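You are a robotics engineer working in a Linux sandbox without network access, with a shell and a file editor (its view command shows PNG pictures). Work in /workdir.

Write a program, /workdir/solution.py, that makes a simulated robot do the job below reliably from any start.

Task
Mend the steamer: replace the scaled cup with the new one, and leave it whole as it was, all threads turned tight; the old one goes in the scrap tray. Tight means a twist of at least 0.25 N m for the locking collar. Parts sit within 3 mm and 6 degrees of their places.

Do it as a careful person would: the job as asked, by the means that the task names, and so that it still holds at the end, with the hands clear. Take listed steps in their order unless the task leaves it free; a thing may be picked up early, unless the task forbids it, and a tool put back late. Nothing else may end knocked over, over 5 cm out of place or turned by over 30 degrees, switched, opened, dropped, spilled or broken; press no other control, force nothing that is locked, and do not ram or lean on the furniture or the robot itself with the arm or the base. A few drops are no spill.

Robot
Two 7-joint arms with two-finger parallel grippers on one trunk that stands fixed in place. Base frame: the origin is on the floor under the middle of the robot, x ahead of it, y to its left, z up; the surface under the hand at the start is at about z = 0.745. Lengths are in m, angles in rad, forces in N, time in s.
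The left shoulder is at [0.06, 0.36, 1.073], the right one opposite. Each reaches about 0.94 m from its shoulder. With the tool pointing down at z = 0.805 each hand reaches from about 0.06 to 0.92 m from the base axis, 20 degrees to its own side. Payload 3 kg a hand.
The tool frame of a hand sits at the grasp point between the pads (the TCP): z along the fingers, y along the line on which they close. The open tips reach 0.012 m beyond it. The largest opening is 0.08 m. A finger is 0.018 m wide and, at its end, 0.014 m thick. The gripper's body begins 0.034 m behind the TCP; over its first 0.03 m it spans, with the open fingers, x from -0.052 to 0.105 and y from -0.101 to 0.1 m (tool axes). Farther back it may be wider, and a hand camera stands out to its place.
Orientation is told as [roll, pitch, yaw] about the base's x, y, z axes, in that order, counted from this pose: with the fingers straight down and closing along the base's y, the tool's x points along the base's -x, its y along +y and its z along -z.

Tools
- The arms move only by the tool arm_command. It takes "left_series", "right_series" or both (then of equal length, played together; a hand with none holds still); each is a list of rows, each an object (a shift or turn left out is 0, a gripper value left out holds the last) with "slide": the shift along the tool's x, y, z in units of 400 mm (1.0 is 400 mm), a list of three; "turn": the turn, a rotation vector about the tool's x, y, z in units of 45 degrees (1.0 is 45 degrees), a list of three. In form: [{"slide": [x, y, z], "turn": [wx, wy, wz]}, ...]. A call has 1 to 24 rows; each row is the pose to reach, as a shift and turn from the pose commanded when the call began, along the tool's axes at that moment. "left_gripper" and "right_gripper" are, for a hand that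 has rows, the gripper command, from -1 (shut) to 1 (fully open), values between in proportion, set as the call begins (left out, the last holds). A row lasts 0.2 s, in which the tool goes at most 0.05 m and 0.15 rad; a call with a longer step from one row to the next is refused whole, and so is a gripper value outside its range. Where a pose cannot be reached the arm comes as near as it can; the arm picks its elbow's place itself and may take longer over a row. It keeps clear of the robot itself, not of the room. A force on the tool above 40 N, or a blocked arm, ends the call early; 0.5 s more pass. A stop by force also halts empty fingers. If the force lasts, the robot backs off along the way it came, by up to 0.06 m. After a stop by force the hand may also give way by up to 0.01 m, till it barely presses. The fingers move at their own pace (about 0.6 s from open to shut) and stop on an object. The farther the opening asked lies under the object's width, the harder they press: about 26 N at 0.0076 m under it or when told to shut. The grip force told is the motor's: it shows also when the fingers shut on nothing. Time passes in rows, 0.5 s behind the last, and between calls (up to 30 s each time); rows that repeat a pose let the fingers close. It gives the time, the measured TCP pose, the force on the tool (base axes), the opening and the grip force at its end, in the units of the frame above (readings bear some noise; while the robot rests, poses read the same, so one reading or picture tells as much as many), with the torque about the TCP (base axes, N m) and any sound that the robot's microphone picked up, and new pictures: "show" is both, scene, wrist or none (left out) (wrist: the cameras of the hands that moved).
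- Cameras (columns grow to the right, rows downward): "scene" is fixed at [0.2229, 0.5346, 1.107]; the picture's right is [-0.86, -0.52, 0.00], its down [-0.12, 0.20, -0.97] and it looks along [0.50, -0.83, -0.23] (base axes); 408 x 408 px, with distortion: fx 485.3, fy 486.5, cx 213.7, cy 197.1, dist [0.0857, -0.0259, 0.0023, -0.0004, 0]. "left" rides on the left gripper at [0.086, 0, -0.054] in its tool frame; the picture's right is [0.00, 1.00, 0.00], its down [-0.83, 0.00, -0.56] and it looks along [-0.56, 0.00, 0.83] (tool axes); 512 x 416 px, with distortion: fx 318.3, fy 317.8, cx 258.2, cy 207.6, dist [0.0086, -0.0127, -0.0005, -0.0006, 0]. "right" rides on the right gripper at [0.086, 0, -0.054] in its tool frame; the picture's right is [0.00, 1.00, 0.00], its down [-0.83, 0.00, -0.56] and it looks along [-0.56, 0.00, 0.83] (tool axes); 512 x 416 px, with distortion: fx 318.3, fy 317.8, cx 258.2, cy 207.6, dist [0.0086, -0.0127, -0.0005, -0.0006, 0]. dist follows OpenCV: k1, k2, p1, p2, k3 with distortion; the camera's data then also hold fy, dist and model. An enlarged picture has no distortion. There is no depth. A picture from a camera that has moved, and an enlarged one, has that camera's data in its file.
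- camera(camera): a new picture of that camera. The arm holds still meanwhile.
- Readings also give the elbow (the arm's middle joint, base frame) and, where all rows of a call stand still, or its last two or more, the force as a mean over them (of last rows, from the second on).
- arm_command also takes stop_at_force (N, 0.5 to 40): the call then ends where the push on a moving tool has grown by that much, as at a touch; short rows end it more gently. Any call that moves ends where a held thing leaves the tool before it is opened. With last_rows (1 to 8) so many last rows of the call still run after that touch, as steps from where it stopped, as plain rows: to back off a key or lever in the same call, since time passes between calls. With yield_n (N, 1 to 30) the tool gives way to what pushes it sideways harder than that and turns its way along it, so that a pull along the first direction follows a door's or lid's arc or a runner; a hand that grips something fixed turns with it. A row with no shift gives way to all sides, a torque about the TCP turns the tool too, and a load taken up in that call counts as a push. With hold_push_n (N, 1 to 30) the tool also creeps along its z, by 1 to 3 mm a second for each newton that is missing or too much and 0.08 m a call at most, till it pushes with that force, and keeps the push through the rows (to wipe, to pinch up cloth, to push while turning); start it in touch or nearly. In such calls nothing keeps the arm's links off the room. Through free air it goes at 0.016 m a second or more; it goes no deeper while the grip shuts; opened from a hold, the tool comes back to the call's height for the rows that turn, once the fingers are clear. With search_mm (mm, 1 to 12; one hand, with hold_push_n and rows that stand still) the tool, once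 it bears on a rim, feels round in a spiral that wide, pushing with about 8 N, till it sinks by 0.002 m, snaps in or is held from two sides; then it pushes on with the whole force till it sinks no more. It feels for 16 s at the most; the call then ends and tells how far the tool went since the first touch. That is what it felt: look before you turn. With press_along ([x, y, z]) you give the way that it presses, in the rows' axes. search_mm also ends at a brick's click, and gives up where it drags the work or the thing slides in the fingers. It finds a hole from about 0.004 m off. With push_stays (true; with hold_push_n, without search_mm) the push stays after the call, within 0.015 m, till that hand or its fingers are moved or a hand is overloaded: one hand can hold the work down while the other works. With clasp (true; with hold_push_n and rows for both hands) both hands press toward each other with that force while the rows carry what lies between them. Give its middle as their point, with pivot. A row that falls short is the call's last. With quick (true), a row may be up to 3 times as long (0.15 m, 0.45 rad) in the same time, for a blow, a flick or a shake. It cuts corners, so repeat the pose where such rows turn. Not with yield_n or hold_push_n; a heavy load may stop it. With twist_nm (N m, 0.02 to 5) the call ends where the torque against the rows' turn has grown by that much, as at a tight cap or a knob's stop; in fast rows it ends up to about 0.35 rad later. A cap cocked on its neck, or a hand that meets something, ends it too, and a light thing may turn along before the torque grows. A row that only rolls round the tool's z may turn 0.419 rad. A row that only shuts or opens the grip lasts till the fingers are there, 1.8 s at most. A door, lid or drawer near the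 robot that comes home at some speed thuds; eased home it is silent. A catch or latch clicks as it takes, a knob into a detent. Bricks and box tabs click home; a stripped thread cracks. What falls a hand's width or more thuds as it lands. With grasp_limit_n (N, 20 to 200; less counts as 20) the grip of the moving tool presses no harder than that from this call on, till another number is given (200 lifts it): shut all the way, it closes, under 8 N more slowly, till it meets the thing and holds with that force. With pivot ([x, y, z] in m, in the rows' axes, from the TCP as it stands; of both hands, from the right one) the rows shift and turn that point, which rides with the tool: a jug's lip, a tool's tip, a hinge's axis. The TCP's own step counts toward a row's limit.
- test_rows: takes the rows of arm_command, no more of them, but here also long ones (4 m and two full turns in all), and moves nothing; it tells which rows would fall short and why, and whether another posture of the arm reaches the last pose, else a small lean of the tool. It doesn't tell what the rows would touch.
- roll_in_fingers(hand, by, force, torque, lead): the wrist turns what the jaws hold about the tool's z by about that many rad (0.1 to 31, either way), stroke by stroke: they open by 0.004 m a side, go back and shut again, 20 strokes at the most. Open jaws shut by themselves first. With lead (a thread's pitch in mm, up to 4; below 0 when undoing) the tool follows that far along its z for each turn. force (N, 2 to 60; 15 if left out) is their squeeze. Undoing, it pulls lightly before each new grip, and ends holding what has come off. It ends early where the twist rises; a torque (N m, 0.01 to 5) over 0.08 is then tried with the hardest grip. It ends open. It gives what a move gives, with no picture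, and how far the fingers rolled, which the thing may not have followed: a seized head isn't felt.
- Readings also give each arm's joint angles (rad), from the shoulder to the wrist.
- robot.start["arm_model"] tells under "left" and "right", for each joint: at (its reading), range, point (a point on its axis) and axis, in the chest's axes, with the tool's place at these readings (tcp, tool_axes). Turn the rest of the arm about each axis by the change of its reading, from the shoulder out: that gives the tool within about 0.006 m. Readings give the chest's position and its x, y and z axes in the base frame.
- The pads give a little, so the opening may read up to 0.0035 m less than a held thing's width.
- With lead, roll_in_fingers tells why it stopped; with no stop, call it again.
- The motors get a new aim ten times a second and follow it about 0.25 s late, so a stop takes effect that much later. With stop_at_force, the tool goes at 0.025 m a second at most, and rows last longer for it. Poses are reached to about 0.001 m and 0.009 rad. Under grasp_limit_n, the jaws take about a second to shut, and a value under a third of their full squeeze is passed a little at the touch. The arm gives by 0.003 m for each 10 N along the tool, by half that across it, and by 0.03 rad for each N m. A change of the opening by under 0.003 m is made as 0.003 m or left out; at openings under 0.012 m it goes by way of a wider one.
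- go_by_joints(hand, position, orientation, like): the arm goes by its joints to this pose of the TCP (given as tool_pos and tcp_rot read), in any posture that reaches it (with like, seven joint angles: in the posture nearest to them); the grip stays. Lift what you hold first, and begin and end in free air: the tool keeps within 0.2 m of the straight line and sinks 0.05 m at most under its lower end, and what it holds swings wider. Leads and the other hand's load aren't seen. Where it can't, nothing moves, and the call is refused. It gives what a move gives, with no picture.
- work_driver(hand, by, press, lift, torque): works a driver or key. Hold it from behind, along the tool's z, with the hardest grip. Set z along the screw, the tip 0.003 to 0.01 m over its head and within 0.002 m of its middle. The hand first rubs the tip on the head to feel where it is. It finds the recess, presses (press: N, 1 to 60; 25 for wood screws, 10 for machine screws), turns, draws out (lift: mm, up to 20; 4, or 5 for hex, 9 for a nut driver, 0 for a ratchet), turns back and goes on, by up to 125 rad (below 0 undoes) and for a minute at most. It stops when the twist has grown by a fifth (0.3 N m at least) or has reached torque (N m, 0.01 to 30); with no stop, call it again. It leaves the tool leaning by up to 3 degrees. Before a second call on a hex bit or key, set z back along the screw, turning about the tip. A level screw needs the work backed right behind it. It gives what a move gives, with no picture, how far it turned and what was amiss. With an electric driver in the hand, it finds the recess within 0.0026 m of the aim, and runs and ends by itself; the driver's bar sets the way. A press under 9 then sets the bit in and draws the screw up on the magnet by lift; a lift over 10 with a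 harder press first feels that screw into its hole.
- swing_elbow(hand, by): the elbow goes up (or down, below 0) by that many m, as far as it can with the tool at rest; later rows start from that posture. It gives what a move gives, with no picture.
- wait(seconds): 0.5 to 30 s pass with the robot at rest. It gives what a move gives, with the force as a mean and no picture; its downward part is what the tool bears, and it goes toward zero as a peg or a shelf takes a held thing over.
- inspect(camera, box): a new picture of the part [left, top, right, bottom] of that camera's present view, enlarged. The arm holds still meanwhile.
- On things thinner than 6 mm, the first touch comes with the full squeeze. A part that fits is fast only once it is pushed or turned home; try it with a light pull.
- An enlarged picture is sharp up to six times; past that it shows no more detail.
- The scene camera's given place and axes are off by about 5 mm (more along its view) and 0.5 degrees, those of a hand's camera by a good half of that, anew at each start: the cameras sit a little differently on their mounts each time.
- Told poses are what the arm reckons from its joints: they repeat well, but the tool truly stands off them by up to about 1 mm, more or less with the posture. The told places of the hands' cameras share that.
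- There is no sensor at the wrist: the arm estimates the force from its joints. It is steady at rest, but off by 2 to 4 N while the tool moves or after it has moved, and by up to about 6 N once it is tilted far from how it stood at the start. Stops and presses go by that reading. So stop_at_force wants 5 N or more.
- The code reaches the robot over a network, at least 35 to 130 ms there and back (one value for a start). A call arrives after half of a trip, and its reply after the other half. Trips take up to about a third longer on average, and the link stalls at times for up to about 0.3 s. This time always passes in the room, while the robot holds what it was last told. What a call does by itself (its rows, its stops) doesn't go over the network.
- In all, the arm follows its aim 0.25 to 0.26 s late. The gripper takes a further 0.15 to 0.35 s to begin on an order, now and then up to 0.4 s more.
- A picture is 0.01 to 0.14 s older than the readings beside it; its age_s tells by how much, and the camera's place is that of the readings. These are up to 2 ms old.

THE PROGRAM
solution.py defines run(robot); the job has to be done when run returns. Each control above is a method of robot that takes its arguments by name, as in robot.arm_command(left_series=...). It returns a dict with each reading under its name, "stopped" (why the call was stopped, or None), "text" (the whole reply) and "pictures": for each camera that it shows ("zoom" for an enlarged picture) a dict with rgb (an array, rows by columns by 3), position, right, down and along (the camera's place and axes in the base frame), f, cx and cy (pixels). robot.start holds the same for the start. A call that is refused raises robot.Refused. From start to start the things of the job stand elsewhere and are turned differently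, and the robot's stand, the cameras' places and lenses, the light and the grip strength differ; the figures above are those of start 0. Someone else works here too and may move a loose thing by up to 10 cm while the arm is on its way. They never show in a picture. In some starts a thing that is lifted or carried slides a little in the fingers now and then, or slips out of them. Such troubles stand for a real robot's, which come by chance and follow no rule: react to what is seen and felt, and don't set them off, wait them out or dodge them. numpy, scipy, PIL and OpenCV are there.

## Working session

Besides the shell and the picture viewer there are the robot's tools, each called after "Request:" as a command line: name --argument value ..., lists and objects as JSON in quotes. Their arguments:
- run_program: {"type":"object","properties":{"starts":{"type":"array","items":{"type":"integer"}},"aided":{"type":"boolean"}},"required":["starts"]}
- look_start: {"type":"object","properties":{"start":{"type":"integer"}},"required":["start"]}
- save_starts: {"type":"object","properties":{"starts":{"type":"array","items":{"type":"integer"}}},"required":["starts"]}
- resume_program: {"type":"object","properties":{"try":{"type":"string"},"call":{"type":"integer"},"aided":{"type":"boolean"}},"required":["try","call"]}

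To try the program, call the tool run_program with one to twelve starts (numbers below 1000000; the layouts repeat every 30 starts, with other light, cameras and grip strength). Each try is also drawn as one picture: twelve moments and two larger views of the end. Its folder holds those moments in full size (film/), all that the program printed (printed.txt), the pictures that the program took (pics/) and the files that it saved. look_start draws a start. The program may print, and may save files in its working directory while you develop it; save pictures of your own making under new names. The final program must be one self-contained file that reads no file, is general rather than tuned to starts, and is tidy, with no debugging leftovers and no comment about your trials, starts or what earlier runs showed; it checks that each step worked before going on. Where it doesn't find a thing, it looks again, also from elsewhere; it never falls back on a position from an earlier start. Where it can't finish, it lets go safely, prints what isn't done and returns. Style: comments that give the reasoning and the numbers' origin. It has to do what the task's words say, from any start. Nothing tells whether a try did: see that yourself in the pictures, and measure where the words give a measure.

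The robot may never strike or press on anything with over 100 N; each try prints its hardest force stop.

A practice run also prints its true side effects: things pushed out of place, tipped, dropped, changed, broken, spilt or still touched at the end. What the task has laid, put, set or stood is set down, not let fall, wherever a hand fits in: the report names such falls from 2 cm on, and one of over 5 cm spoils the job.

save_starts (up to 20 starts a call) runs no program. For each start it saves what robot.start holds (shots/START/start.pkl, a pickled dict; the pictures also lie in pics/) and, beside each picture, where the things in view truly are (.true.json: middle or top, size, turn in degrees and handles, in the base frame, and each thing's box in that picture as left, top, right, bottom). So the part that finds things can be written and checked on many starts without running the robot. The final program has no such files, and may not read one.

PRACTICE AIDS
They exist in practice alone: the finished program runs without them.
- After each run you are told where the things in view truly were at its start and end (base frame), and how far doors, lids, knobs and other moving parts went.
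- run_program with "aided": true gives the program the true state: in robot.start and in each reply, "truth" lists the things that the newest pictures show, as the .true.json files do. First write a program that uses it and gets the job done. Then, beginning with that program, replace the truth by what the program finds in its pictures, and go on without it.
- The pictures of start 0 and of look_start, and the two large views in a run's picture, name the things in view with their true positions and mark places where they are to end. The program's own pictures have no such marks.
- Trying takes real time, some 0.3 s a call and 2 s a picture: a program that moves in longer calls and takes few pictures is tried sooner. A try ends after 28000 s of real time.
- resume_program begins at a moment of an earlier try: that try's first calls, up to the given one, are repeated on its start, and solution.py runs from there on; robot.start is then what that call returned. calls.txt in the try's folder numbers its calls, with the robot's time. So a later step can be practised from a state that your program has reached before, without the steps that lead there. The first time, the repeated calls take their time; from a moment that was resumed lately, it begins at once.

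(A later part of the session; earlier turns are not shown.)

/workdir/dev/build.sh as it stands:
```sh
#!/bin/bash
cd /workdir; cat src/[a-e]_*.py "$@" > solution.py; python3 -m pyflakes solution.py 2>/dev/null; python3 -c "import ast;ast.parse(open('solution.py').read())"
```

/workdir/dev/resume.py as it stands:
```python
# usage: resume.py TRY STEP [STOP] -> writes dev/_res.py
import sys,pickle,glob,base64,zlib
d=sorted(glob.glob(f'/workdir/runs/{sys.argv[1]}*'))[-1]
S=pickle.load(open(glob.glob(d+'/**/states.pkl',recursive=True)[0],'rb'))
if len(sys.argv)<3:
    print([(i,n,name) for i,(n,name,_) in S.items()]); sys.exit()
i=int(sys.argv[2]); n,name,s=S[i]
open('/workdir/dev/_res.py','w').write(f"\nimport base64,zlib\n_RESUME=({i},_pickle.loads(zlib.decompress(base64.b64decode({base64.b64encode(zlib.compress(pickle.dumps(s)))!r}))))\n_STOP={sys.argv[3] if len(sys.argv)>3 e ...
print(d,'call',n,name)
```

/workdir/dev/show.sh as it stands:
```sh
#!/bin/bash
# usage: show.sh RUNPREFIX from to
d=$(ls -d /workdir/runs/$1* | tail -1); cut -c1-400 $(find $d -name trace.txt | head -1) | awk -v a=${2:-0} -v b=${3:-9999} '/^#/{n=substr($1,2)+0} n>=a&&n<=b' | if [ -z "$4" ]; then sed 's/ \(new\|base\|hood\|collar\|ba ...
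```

```bash
cd /workdir; sed -n 1,400p src/e_job.py
```

```text
# ------------------------------------------------------------------------------------ the job

TRAY = Shape(*[(r, z, NONE) for r, z in ((52, 0), (82, 0), (82, 18), (52, 18), (52, 0))])  # a ring that holds its walls
TOUCH = 6         # N: the force reading wanders by up to 4 N while the tool moves
PITCH = 0.003     # of the collar's thread
THREAD = 4 * np.pi
STROKE = 3.8      # rad: well inside the 5.7 that the last joint has
HOLD_DOWN = 24    # N: the base is loose and turns at 0.2 N m; pressed so, it stands 1 N m
STEADY = 10       # N: enough to keep the base from being dragged while the collar runs free
SNUG = 0.25       # N m: the most that the reading shows while the thread runs free
TIGHT = 0.72      # N m: leaves the 0.25 asked for well covered, whatever the reading's error
ATTEMPTS = 6      # at each step
LOW = BOARD + 0.015  # parts are carried so low that one which slips stays upright
PINCH_RADIUS = 0.052  # where the hood's wall is, 17 mm under its rim
PINCH_SIDE = 1.2  # rad round from the near side, where the leaning hand would line up with the forearm


class Job:
    """Knows where everything is, and does the steps."""

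    def __init__(self, robot):
        self.robot = robot
        self.left, self.right = self.arms = Arm(robot, 'left'), Arm(robot, 'right')
        self.old_cup, self.new_cup = (
            Part(name, CUP, entry=0.085, rest=0.045, seat=0.045, grip_height=0.054, width=0.052,
                 tilts=(0, np.pi / 2, np.pi), waists=(0.01, 0.027, 0.044)) for name in ('scaled cup', 'new cup'))
        self.basket = Part('herb basket', BASKET, entry=0.099, rest=0.083, seat=0.083, grip_height=0.03,
                           width=0.051, tilts=(0, 1.1, 1.29, np.pi), waists=(0.009, 0.022))
        # The lid rides on the basket, and is a part of its own only if a fall has parted them.
        self.lid = Part('vent lid', LID, entry=0.111, rest=0.106, seat=0.106, grip_height=0.023,
                        width=0.013, tilts=(0, 2.37), waists=(0.007,))
        self.collar = Part('locking collar', COLLAR, entry=0.087, rest=0.081, seat=0.075, grip_height=0.059,
                           width=0.055, tilts=(0, 1.78, np.pi), waists=(0.007, 0.033, 0.053))
        # The hood is wider than the hand opens, so it is pinched by its wall, under the rim.
        self.hood = Part('face hood', HOOD, entry=0.148, rest=0.138, seat=0.136, grip_height=0.072,
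                         width=0.003, tilts=(0, 1.17, np.pi), waists=(0.009,))
        self.parts = self.old_cup, self.new_cup, self.basket, self.collar, self.hood, self.lid
        self.stack = {part: part.seat for part in (self.old_cup, self.basket, self.collar, self.hood)}  # on the base
        self.wound = THREAD  # how far the collar is screwed on
        self.base = self.tray = self.spots = self.leaflet = None

    # What is where

    def steamer(self):
        return [(BASE, 0.0)] + [(part.shape, height) for part, height in self.stack.items()]

    def top(self):
        return height_of(self.steamer())

    def things(self, but=None):
        """Everything known to stand on the table, as (shape, pose)."""
        things = [(part.shape, part.pose) for part in self.parts if part.pose and not part.lost and part is not but]
        if self.base and but is not self.base:
            things += [(shape, self.base.raised(height)) for shape, height in self.steamer()]
        if self.tray is not None:
            things.append((TRAY, Pose(self.tray)))
        return things

    def gaps(self, points, place, frame, but=None):
        """The room between the hand at that pose and each thing."""
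        points = Pose(place, frame).to_world(points)
        return np.array([shape.distance(pose.to_local(points)).min() if apart(place, pose.foot) < 0.38 else 1.0
                         for shape, pose in self.things(but)] + [self.before_leaflet(points).min()])

    def before_leaflet(self, points):
        """How far points are from where the leaflet stands: 0.27 m high, and leaning back."""
        if self.leaflet is None:
            return np.ones(1)
        x, y, z = (points - self.leaflet).T
        return np.max([0.3 * z - x, y, z - 0.27], axis=0)

    # Getting about

    def travel(self, arm, place, frame):
        """Up, across and down, no higher than it takes to pass everything by 25 mm."""
        points, start, first = arm.points(), arm.place, arm.frame
        angle, axes = arm.swing(place, frame)

        def clearances(place, frame):
            return np.r_[self.gaps(points, place, frame), place[2] + (points @ frame[2]).min() - BOARD]

        room = np.minimum(0.028, np.minimum(clearances(start, first), clearances(place, frame))) - 0.003
        shares = np.linspace(0, 1, int(np.linalg.norm(place - start) / 0.02 + angle / 0.15) + 2)
        for height in np.arange(min(start[2], place[2]), 1.2, 0.005):
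            a, b = np.r_[start[:2], max(start[2], height)], np.r_[place[:2], max(place[2], height)]
            if all((clearances(a + share * (b - a), axes(share)) > room).all() for share in shares):
                break
        pace = 0.025 if arm.load else 0.045
        if a[2] > start[2]:
            arm.go(a, first, pace)
        if b[2] > place[2]:
            arm.go(b, frame, pace)
            arm.tuck_elbow()
        arm.go(place, frame, pace)
        arm.tuck_elbow()

    def pass_low(self, arm, far):
        """Take the load low beside the steamer on the way to or from a place, so it is high for least long."""
        way = (far - self.base.foot) * [1, 1, 0]
        points = arm.points()
        for distance in np.arange(0.11, np.linalg.norm(way) - 0.04, 0.01):
            spot = np.r_[(self.base.foot + distance * unit(way))[:2], LOW]
            pose = arm.carrying(arm.load.shape.resting(spot, arm.heading(spot)))
            if self.gaps(points, *pose).min() > 0.018 and arm.stretch(*pose) < EASY_REACH:
                return self.travel(arm, *pose)

    def rest(self, arm):
        """High on its own side, out of the other arm's way."""
        place = arm.shoulder + [0.28, 0.02 * arm.outward, 0.07]
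        if np.linalg.norm(arm.place - place) > 0.02:
            self.travel(arm, place, facing(0.0))

    def arm_for(self, *points):
        """The arm that holds a part, else the one with least to stretch for these places, made ready."""
        arm = min(self.arms, key=lambda arm: 0 if arm.load else max(apart(arm.shoulder, point) for point in points))
        self.rest(self.right if arm is self.left else self.left)
        if not arm.calibrated:
            self.calibrate(arm)
        return arm

    def choose(self, arm, options, but=None):
        """Of (cost, poses, ...) the one that is in easy reach, leaves the hand room, and costs least."""
        points = arm.points()

        def price(option):
            cost, poses = option[:2]
            cost += 200 * max(0, max(arm.stretch(*pose) for pose in poses) - EASY_REACH)
            cost += 10 * max(0, abs(arm.twist(*poses[0])) - 2.4)
            return cost + 150 * max(0, 0.02 - self.gaps(points, *poses[0], but).min())

        above_table = [option for option in options if Pose(*option[1][0]).to_world(points)[:, 2].min() > TABLE + 0.003]
        for option in sorted(above_table, key=price)[:20]:
            if self.gaps(points, *option[1][0], but).min() > 0.003 and arm.reaches(*option[1][0]):
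                return option
        raise Mishap(f'there is no room for the {arm.side} hand')

    def turns(self, part):
        """How far the hand may be turned from its arm's heading for that part."""
        return np.linspace(-0.4, 0.4, 5) if part is self.hood else np.linspace(-1.6, 1.6, 17)

    # Looking

    def look_at(self, arm, body, pose, distance, lean=0.0, spin=0.0):
        """A picture of a body from above its top. To reach, the hand leans more and then spins less."""
        top, points = height_of(body), arm.points()
        aim = pose.to_world(0.45 * top * UP)
        for spin, lean, rise in lattice([spin, spin / 2, 0], np.arange(lean, 0.8, 0.05), [0, 0.04, 0.1]):
            frame = facing(arm.heading(aim), lean, spin)
            sight = frame @ [-np.sin(0.5), 0, np.cos(0.5)]  # a little above the picture's middle, clear of the fingers
            lowest = ((points - CAMERA) @ frame[2]).min()
            away = max(distance, (0.55 * top + 0.015 - lowest) / -sight[2]) + rise
            place = aim - away * sight - frame @ CAMERA
            if arm.stretch(place, frame) < EASY_REACH and self.gaps(points, place, frame).min() > 0.01:
                self.travel(arm, place, frame)
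                return arm.look()
        raise Mishap(f'the {arm.side} hand cannot look at {aim.round(2)}')

    def overviews(self, arm, around):
        """Wide pictures of the table round a place, each from somewhere else."""
        for shift in ((-0.12, 0.0), (-0.15, -0.15), (-0.3, 0.15), (-0.4, -0.05)):
            place = np.array([np.clip(around[0] + shift[0], 0.3, 0.62), around[1] + shift[1] * arm.outward, 1.12])
            place[1] = arm.outward * np.clip(place[1] * arm.outward, -0.1, 0.4)
            self.travel(arm, place, facing(np.arctan2(around[1] - place[1], 0.5)))
            yield arm.look()

    def blockers(self, arm, but):
        """What may hide a thing; a part that got away may have fallen back on the steamer."""
        held = [(arm.load.shape, arm.load_pose())] if arm.load else []
        lost = [(part.shape, self.base.raised(part.rest + 0.005)) for part in self.parts
                if part.lost and but is self.base]
        return held + lost + [(shape, pose) for shape, pose in self.things(but) if shape is not TRAY]

    def guesses(self, arm, body, tilts, last, but):
        """Where a body was last, and then its likeliest poses in wide pictures, farther and farther round."""
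        yield last
        shape, blockers = body[0][0], self.blockers(arm, but)
        for span, view in zip((0.2, 0.2, 0.32, 0.4), self.overviews(arm, last.foot)):
            hits = [hit for start in attitudes(shape, np.r_[last.foot[:2], BOARD], tilts)
                    for hit in scan(view, body, start, span, blockers)[:6]]
            tried = []
            for score, pose in sorted(hits, key=lambda hit: -hit[0]):
                middle = shape.middle(pose)
                reachable = apart(middle, arm.shoulder) < 0.92 and self.before_leaflet(middle) > shape.radius
                if score > CHANCE + 0.1 and len(tried) < 2 and reachable and vacant(shape, pose, blockers + tried):
                    tried.append((shape, pose))
                    yield pose

    def close_look(self, arm, body, tilts, guess, but):
        """The exact pose of a body if it rests within 20 mm of the guess, or None."""
        shape = body[0][0]
        middle = shape.middle(guess)
        # Only a look along a lying part tells its mouth from its foot.
        spin = wrap(2 * (guess.heading - arm.heading(middle))) / 2 if 1 < guess.tilt < 3 else 0.0
        view = self.look_at(arm, body, guess, 0.16 + shape.radius, spin=spin)
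        levels = [TRAY_FLOOR] if apart(middle, self.tray) < 0.05 else [BOARD, TABLE]
        starts = [start for level in levels for start in attitudes(shape, np.r_[middle[:2], level], tilts)]
        return likeliest(view, body, starts, self.blockers(arm, but))

    def see_steamer(self, arm):
        for guess in self.guesses(arm, self.steamer(), (0.0,), self.base, self.base):
            pose = self.close_look(arm, self.steamer(), (0.0,), guess, self.base)
            if pose:
                self.base = pose
                return
        raise Mishap('the steamer is not to be found as it should be')

    def steamer_in(self, arm, view):
        """Whether a picture shows the steamer standing where it was; notes its exact place."""
        body, blockers = self.steamer(), self.blockers(arm, self.base)
        score, pose = fit([view], body, slide(view, body, self.base, 0.012, blockers)[1], STANDING, blockers)
        if score > SURE:
            self.base = pose
        return score > SURE

    def perched(self, arm, part, spot, tilts, upright=()):
        """The pose of a part that rests askew on an edge at that spot (or in an `upright` pose), or None.

        The steamer's own rings can pass for a part's rim, so it has to fit from two sides, and better
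        than they do (up to 0.62).
        """
        views = [self.look_at(arm, part.body, Pose(spot), 0.2, spin=spin) for spin in (-1.3, 1.3)]
        coarse, blockers = [view.shrunk(3) for view in views], self.blockers(arm, part)
        starts = [slide(coarse[0], part.body, part.shape.resting(spot, heading, tilt), 0.02, blockers)[1]
                  for heading, tilt in lattice(np.arange(12) * np.pi / 6, tilts)]
        poses = [fit(coarse, part.body, start, FREE, blockers)[1] for start in starts + list(upright)]
        score, pose = max((fit(views, part.body, pose, FREE, blockers) for pose in poses), key=lambda hit: hit[0])
        print('! perched', part.name, round(score, 2), part.shape.middle(pose).round(3), np.degrees(pose.tilt).round(1))
        return Pose(pose.foot, tipped(np.arctan2(*pose.axis[1::-1]), pose.tilt)) if score > 0.66 else None

    def see_part(self, arm, part):
        """Find a part that is in no hand. One that got away over the steamer may be on it again."""
        pose, last = None, part.pose
        if apart(last.foot, self.base.foot) < 0.09:
            self.see_steamer(arm)
            sunk = [self.base.raised(height) for height in np.arange(part.rest, part.entry + 0.003, 0.004)]
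            pose = self.perched(arm, part, self.base.raised(part.entry - 0.008).foot, (0.15, 0.3, 0.5, 0.7), sunk)
            if pose and np.linalg.norm(pose.foot - sunk[0].foot) < 0.003 and pose.tilt < 0.06:
                self.stack[part], part.pose, part.lost = part.rest, None, False
                return
        if part.lost:
            last = part.shape.resting(np.r_[last.foot[:2], BOARD])
        tilts = part.tilts if part.fallen else (0.0,)
        for guess in () if pose else self.guesses(arm, part.body, tilts, last, part):
            pose = self.close_look(arm, part.body, tilts, guess, part)
            if pose and 1 < pose.tilt < 3:
                pose = self.close_look(arm, part.body, tilts, pose, part)
            spot = np.r_[part.shape.middle(guess)[:2], BOARD + 0.003]
            if not pose and part.fallen and vacant(part.shape, guess, self.blockers(arm, part)):
                pose = self.perched(arm, part, spot, (0.2, 0.45, 1.2, 1.95))
            if pose:
                break
        if pose is None:
            raise Mishap(f'the {part.name} is not to be found')
        part.pose, part.lost = pose, False
        if part.fallen: print('! fallen', part.name, part.shape.middle(pose).round(3), np.degrees([pose.tilt, pose.heading]).round())

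    def see_basket(self, arm):
        """Find the basket after a fall, and see whether its lid is still on."""
        last, self.basket.shape = self.basket.pose, BARE_BASKET
        self.see_part(arm, self.basket)
        pose = self.basket.pose or self.base.raised(self.basket.rest)
        if pose.tilt < 0.9 and lid_on(self.look_at(arm, [(BASKET, 0.0)], pose, 0.18), pose):
            self.basket.shape = BASKET
        else:
            self.lid.pose, self.lid.fallen, self.lid.lost = last, True, True
            self.see_part(arm, self.lid)  # it may lie where a finger has to go

    def see_tray(self, arm):
        for view in self.overviews(arm, self.tray):
            tray = find_tray(view)
            if tray is not None:
                self.tray = tray
                return
        raise Mishap('the scrap tray is not to be found')

    def see_load(self, arm, view):
        """Measure how the load sits in the fingers. If the picture is no good, the last measure stands."""
        score, pose = find_held(view, arm.load.body, arm.load_pose(), Pose(arm.place, arm.frame))
        if score > 0.3:
            arm.note_load(pose)

    def survey(self):
        """Find the steamer, the new cup, the tray and room to put things down."""
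        middle = Pose([0.72, 0.0, BOARD])  # of what the two hands reach together
        views = []
        for ahead, aside in ((0.40, 0.2), (0.52, 0.16), (0.33, 0.33)):
            for arm in sorted(self.arms, key=lambda arm: abs(arm.place[1])):
                self.travel(arm, np.array([ahead, aside * arm.outward, 1.15]), facing(-aside * arm.outward))
            views += [arm.look() for arm in self.arms]
            score, self.base = max((hit for view in views for hit in scan(view, self.steamer(), middle, 0.32)[:1]),
                                   key=lambda hit: hit[0])
            if score < SURE:
                self.base = None
                continue
            hits = [hit for view in views for hit in scan(view, self.new_cup.body, self.base, 0.4, self.things())]
            score, cup = max((hit for hit in hits if apart(hit[1].foot, self.base.foot) > 0.085), key=lambda hit: hit[0])
            trays = [tray for tray in map(find_tray, views) if tray is not None]
            if score > SURE and trays:
                self.new_cup.pose, self.tray, self.spots = cup, trays[-1], bare_spots(views)
                self.leaflet = self.base.foot + [0.155, 0.14, 0]  # the board's far edge, from here to the right
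                return
        raise Stuck('the steamer, the new cup and the tray are not all to be found')

    def calibrate(self, arm):
        """Measure how the camera sits on the hand, from views of the steamer with the hand turned."""
        self.see_steamer(arm)
        views, poses, body = [], [], self.steamer()
        for distance, lean, spin in ((0.22, 0, 1.3), (0.22, 0, -1.3), (0.22, 0, 0), (0.28, 0.3, 0), (0.36, 0, 0)):
            views.append(self.look_at(arm, body, self.base, distance, lean, spin))
            start = slide(views[-1], body, self.base, 0.02)[1]
            score, pose = fit(views[-1:], body, start, np.array([0.008] * 3 + [FIXED] * 3))
            if score < SURE:
                raise Mishap('the steamer has been moved')
            poses.append(pose)
        score, mount, pose = calibrate(views, body, poses, arm.mount)
        if score < SURE:
            raise Mishap('the views of the steamer do not agree')
        arm.mount, arm.calibrated, self.base = mount, True, pose

    # Taking and putting

    def grip_pose(self, arm, part, heading, lean):
        """The tool's place, from the foot of an upright part, and its axes."""
        if part is self.hood:
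            heading -= PINCH_SIDE * arm.outward
            inward = np.array([np.cos(heading), np.sin(heading), 0.0])
            return part.grip_height * UP - PINCH_RADIUS * inward, facing(heading, HOOD_SLOPE, np.pi / 2 * arm.outward)
        # A leaning finger reaches deeper with its corner; only 14 mm of a cup stand out of the base.
        corner = 0.012 * (np.cos(lean) - 1) + 0.009 * np.sin(lean)
        return (part.grip_height + corner) * UP, facing(heading, lean)

    def grasp(self, arm, part, pose, goal):
        """Close the fingers on a standing part, leaning so that the same grip also reaches the goal."""
        heading = arm.heading(pose.foot)
        if part is self.hood and pose.tilt > 0.5:  # by the top of its rim
            heading = pose.heading + PINCH_SIDE * arm.outward
        cocked = turn(tip_between(UP, pose.axis))
        options = []
        for lean, offset in lattice(np.arange(0, 0.65, 0.08), self.turns(part)):
            place, frame = self.grip_pose(arm, part, heading + offset, lean)
            there = self.grip_pose(arm, part, arm.heading(goal), lean)
            poses = [(pose.foot + cocked @ place + rise * UP, cocked @ frame) for rise in (0.0, 0.06)]
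            options.append((4 * lean + abs(offset), poses + [(goal + there[0], there[1])], heading + offset))
        _, poses, heading = self.choose(arm, options, but=self.base if part in self.stack else part)
        self.approach(arm, part, *poses[0])
        self.shut_on(arm, part)
        self.take_up(arm, part, Pose(pose.foot, cocked @ turn(heading * UP)))

    def before(self, part, place, frame):
        """Where the TCP is, backed off along the fingers, when their tips clear the part by 15 mm."""
        pose = self.base.raised(self.stack[part]) if part in self.stack else part.pose
        points = (pose.to_world(part.shape.surface()) - place) @ frame
        return place + (points[abs(points[:, 0]) < 0.025, 2].min() - 0.027) * frame[:, 2] if part is not self.hood \
            else place - 0.046 * frame[:, 2]

    def approach(self, arm, part, place, frame, width=None):
        """Bring the open fingers round a part, after a last look that it is still there."""
        self.travel(arm, self.before(part, place, frame), frame)
        arm.span = width or part.width
        arm.set_fingers(arm.opening)
        body, pose, but = (self.steamer(), self.base, self.base) if part in self.stack else (part.body, part.pose, part)
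        score, seen = fit([arm.look()], body, pose, STANDING, self.blockers(arm, but))
        if score < 0.4 or apart(seen.foot, pose.foot) > 0.003:
            raise Mishap(f'the {part.name} is no longer where it was')
        if arm.move(place, frame, 0.005, stop_at_force=TOUCH) and np.linalg.norm(arm.place - place) > 0.002:
            raise Mishap(f'the fingers met something on their way to the {part.name}')

    def shut_on(self, arm, part):
        arm.set_fingers(0.0)
        if not arm.grips():
            raise Mishap(f'the fingers missed the {part.name}')

    def take_up(self, arm, part, pose):
        """From now on the part rides with the hand; the pose's heading marks the way that the hand faces."""
        arm.load, part.pose = part, None
        arm.note_load(pose)
        self.stack.pop(part, None)

    def lower(self, arm, height):
        """Lower the load till it is borne; gives how far above that height its foot has stopped."""
        for force in (TOUCH, TOUCH + 2):  # the first stop may be the reading's noise
            drop = arm.load_pose().foot[2] - height + 0.004
            arm.move(arm.place - drop * UP, pace=0.004, stop_at_force=force)
            short = arm.load_pose().foot[2] - height
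            if short < 0.002:
                break
        return short

    def let_go(self, arm, part):
        arm.load = None
        arm.set_fingers(arm.opening)
        arm.go(self.before(part, arm.place, arm.frame), pace=0.015)

    def set_down(self, arm, spot, tilt=0.0, turns=None):
        """Stand the load on a spot (or lay it there), turned from the arm's heading by one of `turns`."""
        part = arm.load
        low = np.r_[spot[:2], max(LOW, spot[2] + 0.015) if spot[2] < TRAY_FLOOR else TRAY_RIM + 0.008]
        options = [(abs(offset), [arm.carrying(part.shape.resting(low, arm.heading(spot) + offset, tilt))], offset)
                   for offset in (self.turns(part) if turns is None else turns)]
        _, poses, offset = self.choose(arm, options)
```

```bash
cd /workdir; sed -n 400,800p src/e_job.py
```

```text
        _, poses, offset = self.choose(arm, options)
        self.travel(arm, *poses[0])
        self.see_load(arm, arm.look())
        heading = arm.heading(spot) + offset
        arm.go(*arm.carrying(part.shape.resting(spot + 0.012 * UP, heading, tilt)), 0.005)
        pose = part.shape.resting(spot, heading, tilt)
        if self.lower(arm, pose.foot[2]) > 0.004:
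            raise Mishap(f'something is in the way where the {part.name} was to stand')
        part.pose = pose
        self.let_go(arm, part)

    def righting(self, arm, part):
        """How to turn a fallen part toward upright in one go: (tilt to leave it at, waist, lean).

        The hand takes it leaning with the camera low, and sets it down leaning the other way, as far
        as the gripper's body clears the table at both ends. The part topples the rest of the way.
        """
        tilt, points = part.pose.tilt, arm.points()
        for goal in np.arange(max(rest for rest in part.tilts if rest < tilt - 0.5), tilt, 0.1):
            grips = lattice(part.waists, np.arange(0, 1, 0.05))
            room = [min(part.shape.resting(np.zeros(3), 0, now).to_world(waist * UP)[2]
                        + (points @ facing(np.pi, lean + now - tilt)[2]).min() for now in (tilt, goal))
                    for waist, lean in grips]
            if max(room) > 0.005:
                break
        return goal, *grips[np.argmax(room)]

    def stand_up(self, arm, part):
        """Turn a fallen part toward upright, or else take it to where there is room for that."""
        pose, middle = part.pose, part.shape.middle(part.pose)
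        goal, waist, slant = self.righting(arm, part)
        ahead, inverted = arm.heading(middle), pose.tilt > 3
        handle = min(part.waists, key=lambda waist: abs(waist - (0 if inverted else part.shape.height / 2)))
        options = []
        for heading in ahead + np.arange(12) * np.pi / 6 if inverted else [pose.heading]:
            held = Pose(pose.foot, tipped(heading, pose.tilt))
            if 1.0 < abs(wrap(heading - ahead)) < 2.2:  # the arm can lean the hand that far only sideways
                options.append((0, [(held.to_world(waist * UP), facing(heading + np.pi, slant))], held, waist, goal))
            # Just to move it, the hand may lean for its reach and to dodge a neighbour.
            for lean, dodge, spin in lattice([0, 0.15, 0.3], [0, -0.4, 0.4], [0, np.pi]):
                tip = facing(ahead, lean) @ facing(ahead).T @ facing(heading, dodge) @ facing(heading).T
                cost, frame = 1 + 4 * (lean + abs(dodge)), tip @ facing(heading + spin)
                options.append((cost, [(held.to_world(handle * UP), frame)], held, handle, pose.tilt))
                if part.shape is CUP and not inverted and not dodge:  # last resort: by the top of its ends
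                    across = middle + 0.023 * UP, frame @ turn(np.pi / 2 * UP)
                    options.append((cost + 6, [across], held, handle, pose.tilt))
        _, poses, held, waist, goal = self.choose(arm, options, but=part)
        self.approach(arm, part, *poses[0], part.shape.width_at(waist))
        self.shut_on(arm, part)
        spot = self.free_spot(arm, part)
        self.take_up(arm, part, held)
        try:
            arm.go(arm.place + 0.025 * UP, pace=0.008)
            self.set_down(arm, spot, goal, np.pi / 2 * np.array([0.8, 1, 1.2, -0.8, -1, -1.2]))
        finally:
            self.abandon(arm)  # no later step could use this grip
        part.lost = goal not in (*part.tilts, pose.tilt)

    def abandon(self, arm):
        """Lower a load where it is till it is borne, and let go."""
        if arm.load:
            part = arm.load
            self.lower(arm, TABLE)
            part.pose, part.fallen, part.lost = arm.load_pose(), True, True
            self.let_go(arm, part)

    def find_upright(self, arm, part):
        """Find a part, and stand it up if it has fallen over. A lying hood can be pinched as it is."""
        for _ in range(5):
            if part is self.basket and part.fallen and not self.lid.fallen:
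                self.see_basket(arm)
            else:
                self.see_part(arm, part)
            if not part.pose or part.pose.tilt < (1.4 if part is self.hood else 0.9):
                return
            self.stand_up(arm, part)
        raise Stuck(f'the {part.name} cannot be stood up')

    def free_spot(self, arm, part):
        """Bare table near the steamer, with room for the hand between it and everything else."""
        reach = apart(self.spots, arm.shoulder)
        # Nearer than 0.55 m the hand would line up with the forearm; beyond 0.75 m it has to lean.
        cost = apart(self.spots, self.base.foot) + 5 * np.maximum(0, abs(reach - 0.65) - 0.1)
        cost += 5 * np.maximum(0, -0.18 - self.spots[:, 1] * arm.outward)  # the other arm rests there
        cost += 4 * np.maximum(0, 0.13 - self.before_leaflet(self.spots))
        for shape, pose in self.things(part):
            cost += 4 * np.maximum(0, 0.13 + shape.radius + part.shape.radius - apart(self.spots, pose.foot))
        return self.spots[cost.argmin()]

    def lift_off(self, arm):
        """Draw the load straight up off the steamer, and see that it came alone."""
        part, place, height = arm.load, arm.place, arm.load_pose().foot[2] - self.base.foot[2]
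        arm.go(place + (self.top() + 0.012 - height) * UP, pace=0.008)
        view = arm.look()
        self.see_load(arm, view)
        if not self.steamer_in(arm, view):
            arm.move(place, pace=0.004, stop_at_force=15)
            self.stack[part] = height
            self.let_go(arm, part)
            raise Mishap(f'the {part.name} has not come off alone')

    def fetch(self, arm, part, goal):
        """Get a part into the hand, from wherever it was last seen."""
        if part in self.stack:
            self.see_steamer(arm)
        pose = part.pose or self.base.raised(self.stack[part])
        if part is self.collar and part in self.stack:
            self.unscrew(arm)
        else:
            self.grasp(arm, part, pose, goal)
        if apart(pose.foot, self.base.foot) < 0.05:
            self.lift_off(arm)
        else:
            arm.go(arm.place + max(LOW - pose.foot[2], 0.02) * UP, pace=0.005)

    def over_steamer(self, arm, height):
        """The tool's pose with the load upright on the steamer's axis."""
        return arm.carrying(arm.load.shape.resting(self.base.foot + height * UP, arm.heading(self.base.foot)))

    def line_up(self, arm):
        """Bring the load over the steamer, measuring both in one picture."""
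        self.pass_low(arm, arm.load_pose().foot)
        place, frame = self.over_steamer(arm, self.top() + 0.016)
        if arm.load is not self.hood:
            place -= 0.1 * frame[:, 2] * [1, 1, 0]  # a leaning camera sees the base only from farther back
        self.travel(arm, place, frame)
        for _ in range(2):
            view, assumed = arm.look(), arm.load_pose()
            self.see_load(arm, view)
            if not self.steamer_in(arm, view):
                self.see_steamer(arm)
                raise Mishap('the steamer was not seen past the load')
            slid = np.linalg.norm(arm.load_pose().foot - assumed.foot)
            self.travel(arm, *self.over_steamer(arm, self.top() + 0.01))
            if slid < 0.002:  # a fit from far off is less exact, so that one is repeated
                break

    def put_on(self, arm):
        """Lower the load onto the steamer till it rests, and let go."""
        part = arm.load
        self.line_up(arm)
        arm.move(*self.over_steamer(arm, part.entry + 0.004), 0.004, stop_at_force=TOUCH)
        rest = self.base.foot[2] + part.rest
        short = self.lower(arm, rest)
        if short > 0.003 and part is not self.hood:
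            print('! search', part.name, short)
            arm.press(8, rows=3, search_mm=3)
            arm.press(1)
            short = self.lower(arm, rest)
        if short > 0.003:
            raise Mishap(f'the {part.name} has caught {short * 1000:.0f} mm short of its place')
        self.stack[part] = part.rest
        self.let_go(arm, part)

    # The collar's thread

    def wind(self, angle):
        """Keep count of how far the collar is screwed on, and so of its height."""
        self.wound += angle
        self.stack[self.collar] = self.collar.rest - np.clip(self.wound, 0, THREAD) * PITCH / (2 * np.pi)

    def grip_collar(self, arm, way, again):
        """Take hold of the collar at the beginning of a stroke that way (1 is anticlockwise)."""
        place = self.base.foot + (self.stack[self.collar] + self.collar.grip_height) * UP
        frame = facing(arm.heading(place), 0.0, arm.easy_spin - way * STROKE / 2)
        if again:
            # Turning has centred the hand on the thread better than any picture, so it stays there.
            arm.press(1)
            place[:2] = arm.place[:2]
            arm.set_fingers(arm.opening)
            arm.roll(-way * STROKE * 0.45 - arm.twist(arm.place, arm.frame), 0.4)
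            arm.go(place, frame)
        else:
            self.approach(arm, self.collar, place, frame)
        self.shut_on(arm, self.collar)

    def unscrew(self, arm):
        again = False
        while not again or self.wound > -2:  # a third of a turn to spare
            self.grip_collar(arm, 1, again)
            angle = STROKE
            if not again:
                arm.press(HOLD_DOWN)
                angle -= arm.roll(0.6, 0.05, hold_push_n=HOLD_DOWN)[1]
            arm.press(STEADY)
            if arm.roll(angle, 0.2, hold_push_n=STEADY)[0]:
                raise Mishap('the collar does not turn')
            self.wind(-STROKE)
            again = True
        arm.press(1)
        self.wound = 0.0
        heading = arm.heading(arm.place) + arm.easy_spin + STROKE / 2
        self.take_up(arm, self.collar, COLLAR.resting(self.base.raised(self.collar.rest).foot, heading))

    def tighten(self, arm):
        """One stroke of the last turn; tells whether it has made the collar tight.

        The twist rises gently while the gasket is squeezed and then steeply, by 0.25 N m for each
        0.012 rad. So wherever the thread does not run free, it is turned in steps of that size.
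        """
        free = 3  # steps in a row that have felt no resistance
        for _ in range(80):
            room = arm.twist(arm.place, arm.frame) + STROKE / 2
            if room < 0.05:
                break
            if free >= 3:
                stopped, angle = arm.roll(-min(room, 1.6), 0.07, hold_push_n=HOLD_DOWN, twist_nm=0.3)
                free = 0 if stopped else free
            else:
                angle = arm.roll(-0.012, 0.006, hold_push_n=HOLD_DOWN)[1]
                free = free + 1 if arm.read('torque')[2] < SNUG else 0
            self.wind(-angle)
            if free == 0 and arm.read('torque')[2] > TIGHT:
                return True
        return False

    # The steps. Each one begins from what is known, so it can be begun again after a mishap.

    def take_off(self, part):
        arm = self.arm_for(self.base.foot)
        if part.pose:
            self.find_upright(arm, part)
        spot = self.free_spot(arm, part)
        if not arm.load:
            self.fetch(arm, part, spot)
        self.carry_away(arm, spot)

    def carry_away(self, arm, spot):
        if apart(arm.place, self.base.foot) < 0.08:
            self.pass_low(arm, spot)
        self.set_down(arm, spot)

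    def scrap(self):
        arm = self.arm_for(self.base.foot, self.tray)
        self.see_tray(arm)
        if self.old_cup.pose:
            self.find_upright(arm, self.old_cup)
        if not arm.load:
            self.fetch(arm, self.old_cup, self.tray + 0.05 * UP)
        self.carry_away(arm, self.tray)
        if not self.scrapped(arm):
            raise Mishap('the scaled cup does not stand in the tray')

    def scrapped(self, arm):
        self.see_tray(arm)
        self.see_part(arm, self.old_cup)
        return apart(self.old_cup.pose.foot, self.tray) < 0.03 and self.old_cup.pose.tilt < 0.1

    def put_in(self, part):
        arm = self.arm_for(self.base.foot, (part.pose or self.base).foot)
        if part.pose:
            self.find_upright(arm, part)
        if part.pose:
            self.fetch(arm, part, self.base.foot + (self.top() + 0.018) * UP)
        if arm.load:
            self.put_on(arm)

    def screw_down(self):
        arm = self.arm_for(self.base.foot)
        self.see_steamer(arm)
        for stroke in range(6):
            self.grip_collar(arm, -1, stroke > 0)
            if self.wound + STROKE < THREAD - 0.8:  # well short of the seat it can go quickly
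                arm.press(STEADY)
                self.wind(-arm.roll(-STROKE, 0.2, hold_push_n=STEADY, twist_nm=0.5)[1])
                continue
            arm.press(HOLD_DOWN)
            if self.tighten(arm):
                arm.press(1)
                self.wind(THREAD - self.wound)
                self.let_go(arm, self.collar)
                return
        raise Stuck('the collar does not come tight')

    def press_hood(self):
        """Push the hood home with the open fingers in its funnel, which keeps the push in the middle."""
        arm = self.arm_for(self.base.foot)
        self.see_steamer(arm)
        inside = self.base.foot + (self.hood.seat + 0.079) * UP
        options = [(lean, [(inside + 0.035 * UP, facing(arm.heading(inside), lean))]) for lean in np.arange(0, 0.26, 0.05)]
        self.travel(arm, *self.choose(arm, options)[1][0])
        arm.set_fingers(0.07)
        arm.move(inside - 0.006 * UP, pace=0.005, stop_at_force=TOUCH)
        for force in (24, 32):
            arm.press(force, rows=10)
            if arm.heard('snap'):
                break
        snapped = arm.heard('snap')
        arm.press(1)
        arm.go(inside + 0.035 * UP, pace=0.01)
        if not snapped:
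            raise Mishap('the hood has not snapped on')
        self.stack[self.hood] = self.hood.seat

    def last_look(self):
        """The steamer has to show the outline of the whole, and the old cup to be still in the tray."""
        self.see_steamer(self.arm_for(self.base.foot))
        arm = self.arm_for(self.base.foot, self.tray)
        if arm.load or self.old_cup.lost or not self.scrapped(arm):
            self.scrap()

    def clear_hands(self):
        for arm in self.arms:
            if arm.load:
                self.carry_away(arm, self.free_spot(arm, arm.load))
            self.rest(arm)

    def steps(self):
        yield 'find the things', self.survey
        for part in self.hood, self.collar, self.basket, self.lid:
            if part is not self.lid or part.fallen:
                yield f'take off the {part.name}', lambda: self.take_off(part)
        yield 'scrap the scaled cup', self.scrap
        for part in self.new_cup, self.basket, self.lid, self.collar:
            if part is not self.lid or part.fallen:
                yield f'put on the {part.name}', lambda: self.put_in(part)
        yield 'tighten the collar', self.screw_down
        yield 'put on the face hood', lambda: self.put_in(self.hood)
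        yield 'press the hood home', self.press_hood
        yield 'check the work', self.last_look

    def back_off(self):
        """After a mishap: let things settle, open fingers that carry nothing, and rise clear of the work."""
        reply = self.robot.wait(seconds=1.0)
        for arm in self.arms:
            arm.reply = reply
            if arm.place[2] < 1.0:
                if arm.load:
                    arm.move(arm.place + 0.04 * UP, pace=0.008)
                else:
                    arm.set_fingers(arm.opening)
                    arm.move(arm.place - 0.04 * arm.frame[:, 2], pace=0.01)
            if arm.stretch(arm.place, arm.frame) > EASY_REACH:
                arm.move(arm.place + 0.06 * unit(unit(arm.shoulder - arm.place) + UP), pace=0.01)

    def attempt(self, name, step):
        """Do a step, beginning it again after each mishap; tells whether it is done."""
        for count in range(ATTEMPTS):
            try:
                if count:
                    self.back_off()
                step()
                return True
            except (Mishap, self.robot.Refused) as trouble:
                print(f'{name}: {trouble}')
            except Stuck as trouble:
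                print(f'{name}: {trouble}')
                break
        return False


def run(robot):
    job = Job(robot)
    left = []
    for name, step in job.steps():
        if left or not job.attempt(name, step):
            left.append(name)
    if left:
        job.attempt('back off', job.back_off)
    if not job.attempt('clear the hands', job.clear_hands):
        job.attempt('let go', lambda: [job.abandon(arm) for arm in job.arms])
    print('Not done: ' + '; '.join(left) if left else 'The steamer is mended, and the scaled cup is in the tray.')
```

```bash
cd /workdir; cat dev/sh2.sh; cat dev/dr.sh; ls runs | tail -8; ls runs/049_start10 | head; cat runs/049_start10/printed.txt | tail -40
```

```text
#!/bin/bash
# compact trace: sh2.sh RUN from to THING
W=400 /workdir/dev/show.sh $1 $2 $3 t | python3 -c "
import sys,re
keep=sys.argv[1].split(',') if len(sys.argv)>1 else []
fits=[]
def flush():
    global fits
    if fits: print('     ',len(fits),'fits, best',max(fits,key=lambda l:float(l.split()[1])).strip()); fits=[]
for l in sys.stdin:
    l=l.rstrip()
    if l.strip().startswith('fit '): fits.append(l); continue
    flush()
    l=re.sub(r'(\w+)=\[[^]]*\]\S* ?',lambda m:m.group(0) if m.group(1) in keep else '',l)
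    l=re.sub(r' Tz \S+','',l); l=re.sub(r' el \S+','',l)
    print(l[:200])
flush()
" $4
#!/bin/bash
# dr.sh TRY STEP STOP DROPS
cd /workdir; python3 dev/resume.py $1 $2 $3; echo "_DROPS=$4" >> dev/_res.py; dev/build.sh dev/trace.py dev/drop.py dev/_res.py
047_start100
047_start101
047_start103
047_start104
047_start106
047_start107
048_start10
049_start10
calls.txt
film
film.png
pics
printed.txt
solution.py
states.pkl
trace.txt
[10] ! drop at 0.06
[12] take off the herb basket: the herb basket slipped out of the fingers
[21] ! perched herb basket 0.66 [0.712 0.108 0.841] 2.1
[21] ! fallen herb basket [0.712 0.108 0.841] [  2. -53.]
[27] take off the herb basket: the herb basket is no longer where it was
[36] ! perched herb basket 0.68 [0.712 0.108 0.841] 2.6
[36] ! fallen herb basket [0.712 0.108 0.841] [  3. -47.]
[42] take off the herb basket: the herb basket is no longer where it was
[51] ! perched herb basket 0.64 [0.712 0.108 0.841] 2.9
[57] ! fallen herb basket [0.602 0.027 0.768] [180.  -0.]
[63] ! perched vent lid 0.55 [0.711 0.108 0.863] 1.9
[73] ! perched vent lid 0.32 [0.854 0.143 0.782] 69.1
[79] ! perched vent lid 0.31 [0.853 0.049 0.793] 64.7
[89] ! perched vent lid 0.11 [0.893 0.307 0.78 ] 111.9
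[99] ! perched vent lid 0.26 [0.838 0.173 0.784] 113.9
[108] ! perched vent lid 0.1 [0.861 0.375 0.777] 112.3
[112] ! fallen vent lid [ 0.491 -0.038  0.758] [0. 0.]
[132] ! fallen herb basket [ 0.38  -0.182  0.759] [180.   0.]
[151] ! fallen herb basket [ 0.368 -0.187  0.769] [74. 13.]
[170] ! fallen herb basket [ 0.38  -0.181  0.757] [0. 5.]
[186] ! fallen vent lid [ 0.491 -0.038  0.758] [ 0. -0.]
[190] take off the vent lid: the vent lid is no longer where it was
[195] ! fallen vent lid [ 0.491 -0.038  0.758] [0. 0.]
[199] take off the vent lid: the vent lid is no longer where it was
[204] ! fallen vent lid [ 0.491 -0.038  0.758] [ 0. -0.]
[208] take off the vent lid: the vent lid is no longer where it was
[213] ! fallen vent lid [ 0.491 -0.038  0.758] [ 0. -0.]
[213] take off the vent lid: there is no room for the left hand
[218] ! fallen vent lid [ 0.491 -0.038  0.758] [ 0. -0.]
[218] take off the vent lid: there is no room for the left hand
[223] Not done: take off the vent lid; scrap the scaled cup; put on the new cup; put on the herb basket; put on the vent lid
```

```bash
cd /workdir; dev/sh2.sh 049 176 216 basket,lid,collar | cut -c1-220; ls runs/049_start10/pics | tail -22
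```

```text
#176 505.7 l set_fingers<shut_on<grasp [0.3800 -0.1811 0.7734] [-0.01 -0.00 -1.03] F [1 -0 1] w 0.0512 q[1.3 0.7 -0.3 1.9 0.4 0.6 -0.2]
#177 507.7 l _move2<go<fetch [0.3803 -0.1810 0.7986] [-0.01 -0.00 -1.03] F [2 -0 0] w 0.0512 q[1.3 0.7 -0.3 1.9 0.3 0.6 -0.2]
#179 508.8 l _move2<go<travel [0.3803 -0.1809 0.7985] [-0.01 -0.00 -1.03] F [2 -0 1] w 0.0512 q[1.3 0.7 -0.3 1.9 0.3 0.6 -0.2]
#180 pic left set_down<carry_away<take_off basket=[0.380 -0.180 0.784]y-134 lid=[0.492 -0.037 0.758]y-107 collar=[0.492 0.030 0.781]y-20 
       find_held 0.74 [0.3789 -0.1807 0.7689] tilt 0.3  shift [0.5 -1.3 -0.6]
#181 510.6 l _move2<go<set_down [0.3811 -0.1796 0.7867] [-0.01 0.01 -1.03] F [1 -1 1] w 0.0512 q[1.3 0.7 -0.3 1.9 0.3 0.6 -0.2]
#182 512.4 l _move2<lower<set_down [0.3811 -0.1800 0.7735] [-0.01 0.01 -1.03] F [1 0 1] w 0.0512 q[1.3 0.7 -0.3 1.9 0.4 0.6 -0.2] stopped in row 6 (left hand): force
#183 513.5 l set_fingers<let_go<set_down [0.3811 -0.1800 0.7735] [-0.01 0.01 -1.03] F [1 0 1] w 0.071 q[1.3 0.7 -0.3 1.9 0.4 0.6 -0.2]
#184 514.7 l _move2<go<let_go [0.3813 -0.1800 0.8002] [-0.01 0.01 -1.03] F [1 -0 0] w 0.071 q[1.3 0.7 -0.3 1.9 0.3 0.6 -0.2]
#185 516.7 l _move2<go<travel [0.4890 -0.0359 0.8643] [-0.00 -0.00 -0.75] F [1 -1 -0] w 0.071 q[1.2 0.5 -0.5 2.1 0.3 0.7 -0.2]
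#186 pic left look_at<close_look<see_part basket=[0.380 -0.179 0.759]y-134 lid=[0.492 -0.037 0.758]y-107 collar=[0.492 0.030 0.781]y-20 
      81 fits, best fit 0.84 [0.4912 -0.0379 0.7448]
! fallen vent lid [ 0.491 -0.038  0.758] [ 0. -0.]
#188 521.0 l _move2<go<travel [0.4910 -0.0374 0.7985] [0.00 0.00 -1.55] F [2 -1 -0] w 0.071 q[1.0 0.6 -0.2 2.1 0.3 0.5 -1.0]
#189 522.2 l set_fingers<approach<grasp [0.4910 -0.0374 0.7986] [0.00 0.00 -1.54] F [2 -0 -0] w 0.0332 q[1.0 0.6 -0.2 2.1 0.3 0.5 -1.0]
#190 pic left approach<grasp<fetch basket=[0.380 -0.179 0.759]y-134 lid=[0.492 -0.037 0.758]y-107 collar=[0.492 0.030 0.781]y-20 
      1 fits, best fit 0.00 [0.4911 -0.0378 0.7449]
take off the vent lid: the vent lid is no longer where it was
#191 523.9 l back_off<attempt<run [0.4910 -0.0374 0.7985] [0.00 0.00 -1.54] F [2 -1 -0] w 0.0332 q[1.0 0.6 -0.2 2.1 0.3 0.5 -1.0]
#192 524.7 l set_fingers<back_off<attempt [0.4910 -0.0374 0.7985] [0.00 0.00 -1.55] F [2 -0 -0] w 0.0332 q[1.0 0.6 -0.2 2.1 0.3 0.5 -1.0]
#193 526.5 l _move2<back_off<attempt [0.4906 -0.0380 0.8381] [0.00 0.00 -1.55] F [3 -1 0] w 0.0332 q[1.0 0.5 -0.3 2.1 0.2 0.6 -1.0]
#194 528.6 l _move2<go<travel [0.4893 -0.0358 0.8647] [-0.00 0.00 -0.74] F [1 -1 0] w 0.0332 q[1.2 0.4 -0.4 2.1 0.3 0.7 -0.2]
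#195 pic left look_at<close_look<see_part basket=[0.380 -0.179 0.759]y-134 lid=[0.492 -0.037 0.758]y-107 collar=[0.492 0.030 0.781]y-20 
      82 fits, best fit 0.85 [0.4908 -0.0378 0.7446]
! fallen vent lid [ 0.491 -0.038  0.758] [0. 0.]
#197 532.4 l _move2<go<travel [0.4905 -0.0353 0.7986] [-0.00 -0.08 -1.35] F [2 0 1] w 0.0332 q[1.0 0.6 -0.2 2.1 0.4 0.5 -0.9]
#198 533.2 l set_fingers<approach<grasp [0.4905 -0.0355 0.7986] [-0.00 -0.08 -1.35] F [2 0 1] w 0.0332 q[1.0 0.6 -0.2 2.1 0.4 0.5 -0.9]
#199 pic left approach<grasp<fetch basket=[0.380 -0.179 0.759]y-134 lid=[0.492 -0.037 0.758]y-107 collar=[0.492 0.030 0.781]y-20 
      1 fits, best fit 0.00 [0.4908 -0.0378 0.7446]
take off the vent lid: the vent lid is no longer where it was
#200 534.9 l back_off<attempt<run [0.4905 -0.0355 0.7986] [-0.00 -0.08 -1.35] F [2 0 1] w 0.0332 q[1.0 0.6 -0.2 2.1 0.4 0.5 -0.9]
#201 535.7 l set_fingers<back_off<attempt [0.4905 -0.0355 0.7986] [-0.00 -0.08 -1.35] F [2 -0 1] w 0.0332 q[1.0 0.6 -0.2 2.1 0.4 0.5 -0.9]
#202 537.5 l _move2<back_off<attempt [0.4897 -0.0326 0.8385] [-0.00 -0.08 -1.35] F [2 -0 0] w 0.0332 q[1.0 0.5 -0.3 2.1 0.3 0.5 -0.8]
#203 539.3 l _move2<go<travel [0.4888 -0.0354 0.8646] [0.01 -0.01 -0.75] F [3 0 -1] w 0.0332 q[1.2 0.4 -0.5 2.1 0.3 0.7 -0.2]
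#204 pic left look_at<close_look<see_part basket=[0.380 -0.179 0.759]y-134 lid=[0.492 -0.037 0.758]y-107 collar=[0.492 0.030 0.781]y-20 
      80 fits, best fit 0.83 [0.4910 -0.0380 0.7446]
! fallen vent lid [ 0.491 -0.038  0.758] [ 0. -0.]
#206 542.8 l _move2<go<travel [0.4903 -0.0362 0.7980] [0.00 -0.08 -1.34] F [2 -1 0] w 0.0332 q[1.0 0.6 -0.2 2.1 0.4 0.4 -0.9]
#207 543.6 l set_fingers<approach<grasp [0.4901 -0.0362 0.7981] [0.00 -0.08 -1.34] F [2 -2 0] w 0.0332 q[1.0 0.6 -0.2 2.1 0.4 0.4 -0.9]
#208 pic left approach<grasp<fetch basket=[0.380 -0.179 0.759]y-134 lid=[0.492 -0.037 0.758]y-107 collar=[0.492 0.030 0.781]y-20 
      1 fits, best fit 0.00 [0.4909 -0.0380 0.7446]
take off the vent lid: the vent lid is no longer where it was
#209 545.3 l back_off<attempt<run [0.4901 -0.0362 0.7980] [0.00 -0.08 -1.34] F [2 -1 0] w 0.0332 q[1.0 0.6 -0.2 2.1 0.4 0.4 -0.9]
#210 546.1 l set_fingers<back_off<attempt [0.4901 -0.0362 0.7980] [0.00 -0.08 -1.34] F [2 -1 0] w 0.0332 q[1.0 0.6 -0.2 2.1 0.4 0.4 -0.9]
#211 547.8 l _move2<back_off<attempt [0.4896 -0.0332 0.8375] [0.00 -0.08 -1.34] F [2 -0 -1] w 0.0332 q[1.0 0.5 -0.3 2.1 0.3 0.5 -0.8]
#212 549.6 l _move2<go<travel [0.4888 -0.0360 0.8653] [0.00 0.00 -0.75] F [2 -0 0] w 0.0332 q[1.2 0.4 -0.4 2.1 0.3 0.7 -0.2]
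#213 pic left look_at<close_look<see_part basket=[0.380 -0.179 0.759]y-134 lid=[0.492 -0.037 0.758]y-107 collar=[0.492 0.030 0.781]y-20 
      82 fits, best fit 0.83 [0.4910 -0.0378 0.7446]
! fallen vent lid [ 0.491 -0.038  0.758] [ 0. -0.]
take off the vent lid: there is no room for the left hand
#214 553.0 l back_off<attempt<run [0.4889 -0.0359 0.8652] [-0.00 0.00 -0.75] F [2 -0 0] w 0.0332 q[1.2 0.4 -0.4 2.1 0.3 0.7 -0.2]
#215 553.8 l set_fingers<back_off<attempt [0.4889 -0.0359 0.8652] [-0.00 0.00 -0.75] F [2 -0 0] w 0.0332 q[1.2 0.4 -0.4 2.1 0.3 0.7 -0.2]
#216 555.5 l _move2<back_off<attempt [0.4889 -0.0361 0.9046] [-0.00 0.00 -0.75] F [1 -1 0] w 0.0332 q[1.2 0.4 -0.4 2.1 0.2 0.7 -0.2]
296_left.json
296_left.png
301_left.json
301_left.png
307_left.json
307_left.png
313_left.json
313_left.png
317_left.json
317_left.png
323_left.json
323_left.png
327_left.json
327_left.png
332_left.json
332_left.png
336_left.json
336_left.png
341_left.json
341_left.png
347_left.json
347_left.png
```

```bash
cd /workdir; python3 dev/mont.py dev/m.png 2 runs/049_start10/pics/313_left.png@1 runs/049_start10/pics/317_left.png@1 ; cat dev/mont.py | head -30
```

```text
import sys,cv2,numpy as np
# mont.py out cols files... ; a file name ending in @r is turned by 180 degrees
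out,cols=sys.argv[1],int(sys.argv[2]); ims=[]
for f in sys.argv[3:]:
    r=f.endswith('@r'); f=f[:-2] if r else f
    im=cv2.imread(f); im=cv2.resize(im,(512,416))
    if r: im=im[::-1,::-1].copy()
    cv2.putText(im,f.split('/')[-1][:-4],(4,14),0,0.5,(0,255,255),1); ims.append(im)
while len(ims)%cols: ims.append(np.zeros_like(ims[0]))
cv2.imwrite(out,np.vstack([np.hstack(ims[i:i+cols]) for i in range(0,len(ims),cols)]))[ WARN:0@0.010] global loadsave.cpp:275 findDecoder imread_('runs/049_start10/pics/313_left.png@1'): can't open/read file: check file path/integrity
Traceback (most recent call last):
  File "/workdir/dev/mont.py", line 6, in <module>
    im=cv2.imread(f); im=cv2.resize(im,(512,416))
                         ~~~~~~~~~~^^^^^^^^^^^^^^
cv2.error: OpenCV(4.12.0) /io/opencv/modules/imgproc/src/resize.cpp:4208: error: (-215:Assertion failed) !ssize.empty() in function 'resize'
```

View /workdir/dev/m.png

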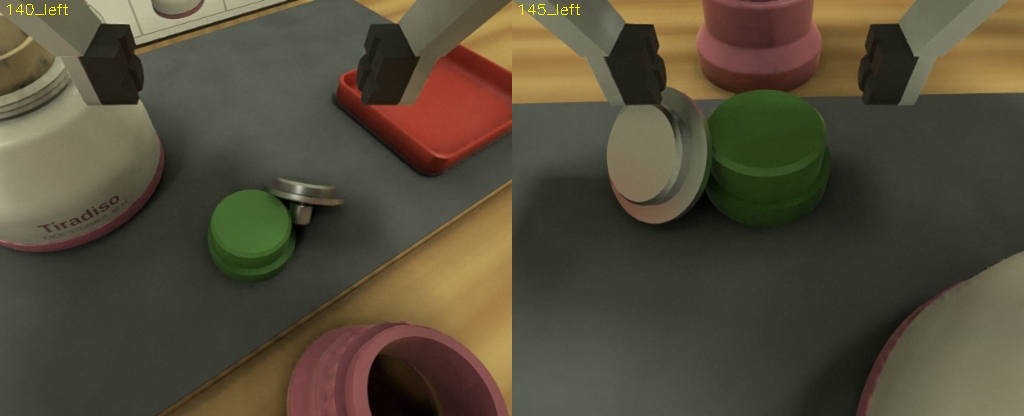

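```bash
cd /workdir; python3 dev/mont.py dev/m.png 2 runs/049_start10/pics/313_left.png@r runs/049_start10/pics/317_left.png@r
```

```text
(no output)
```

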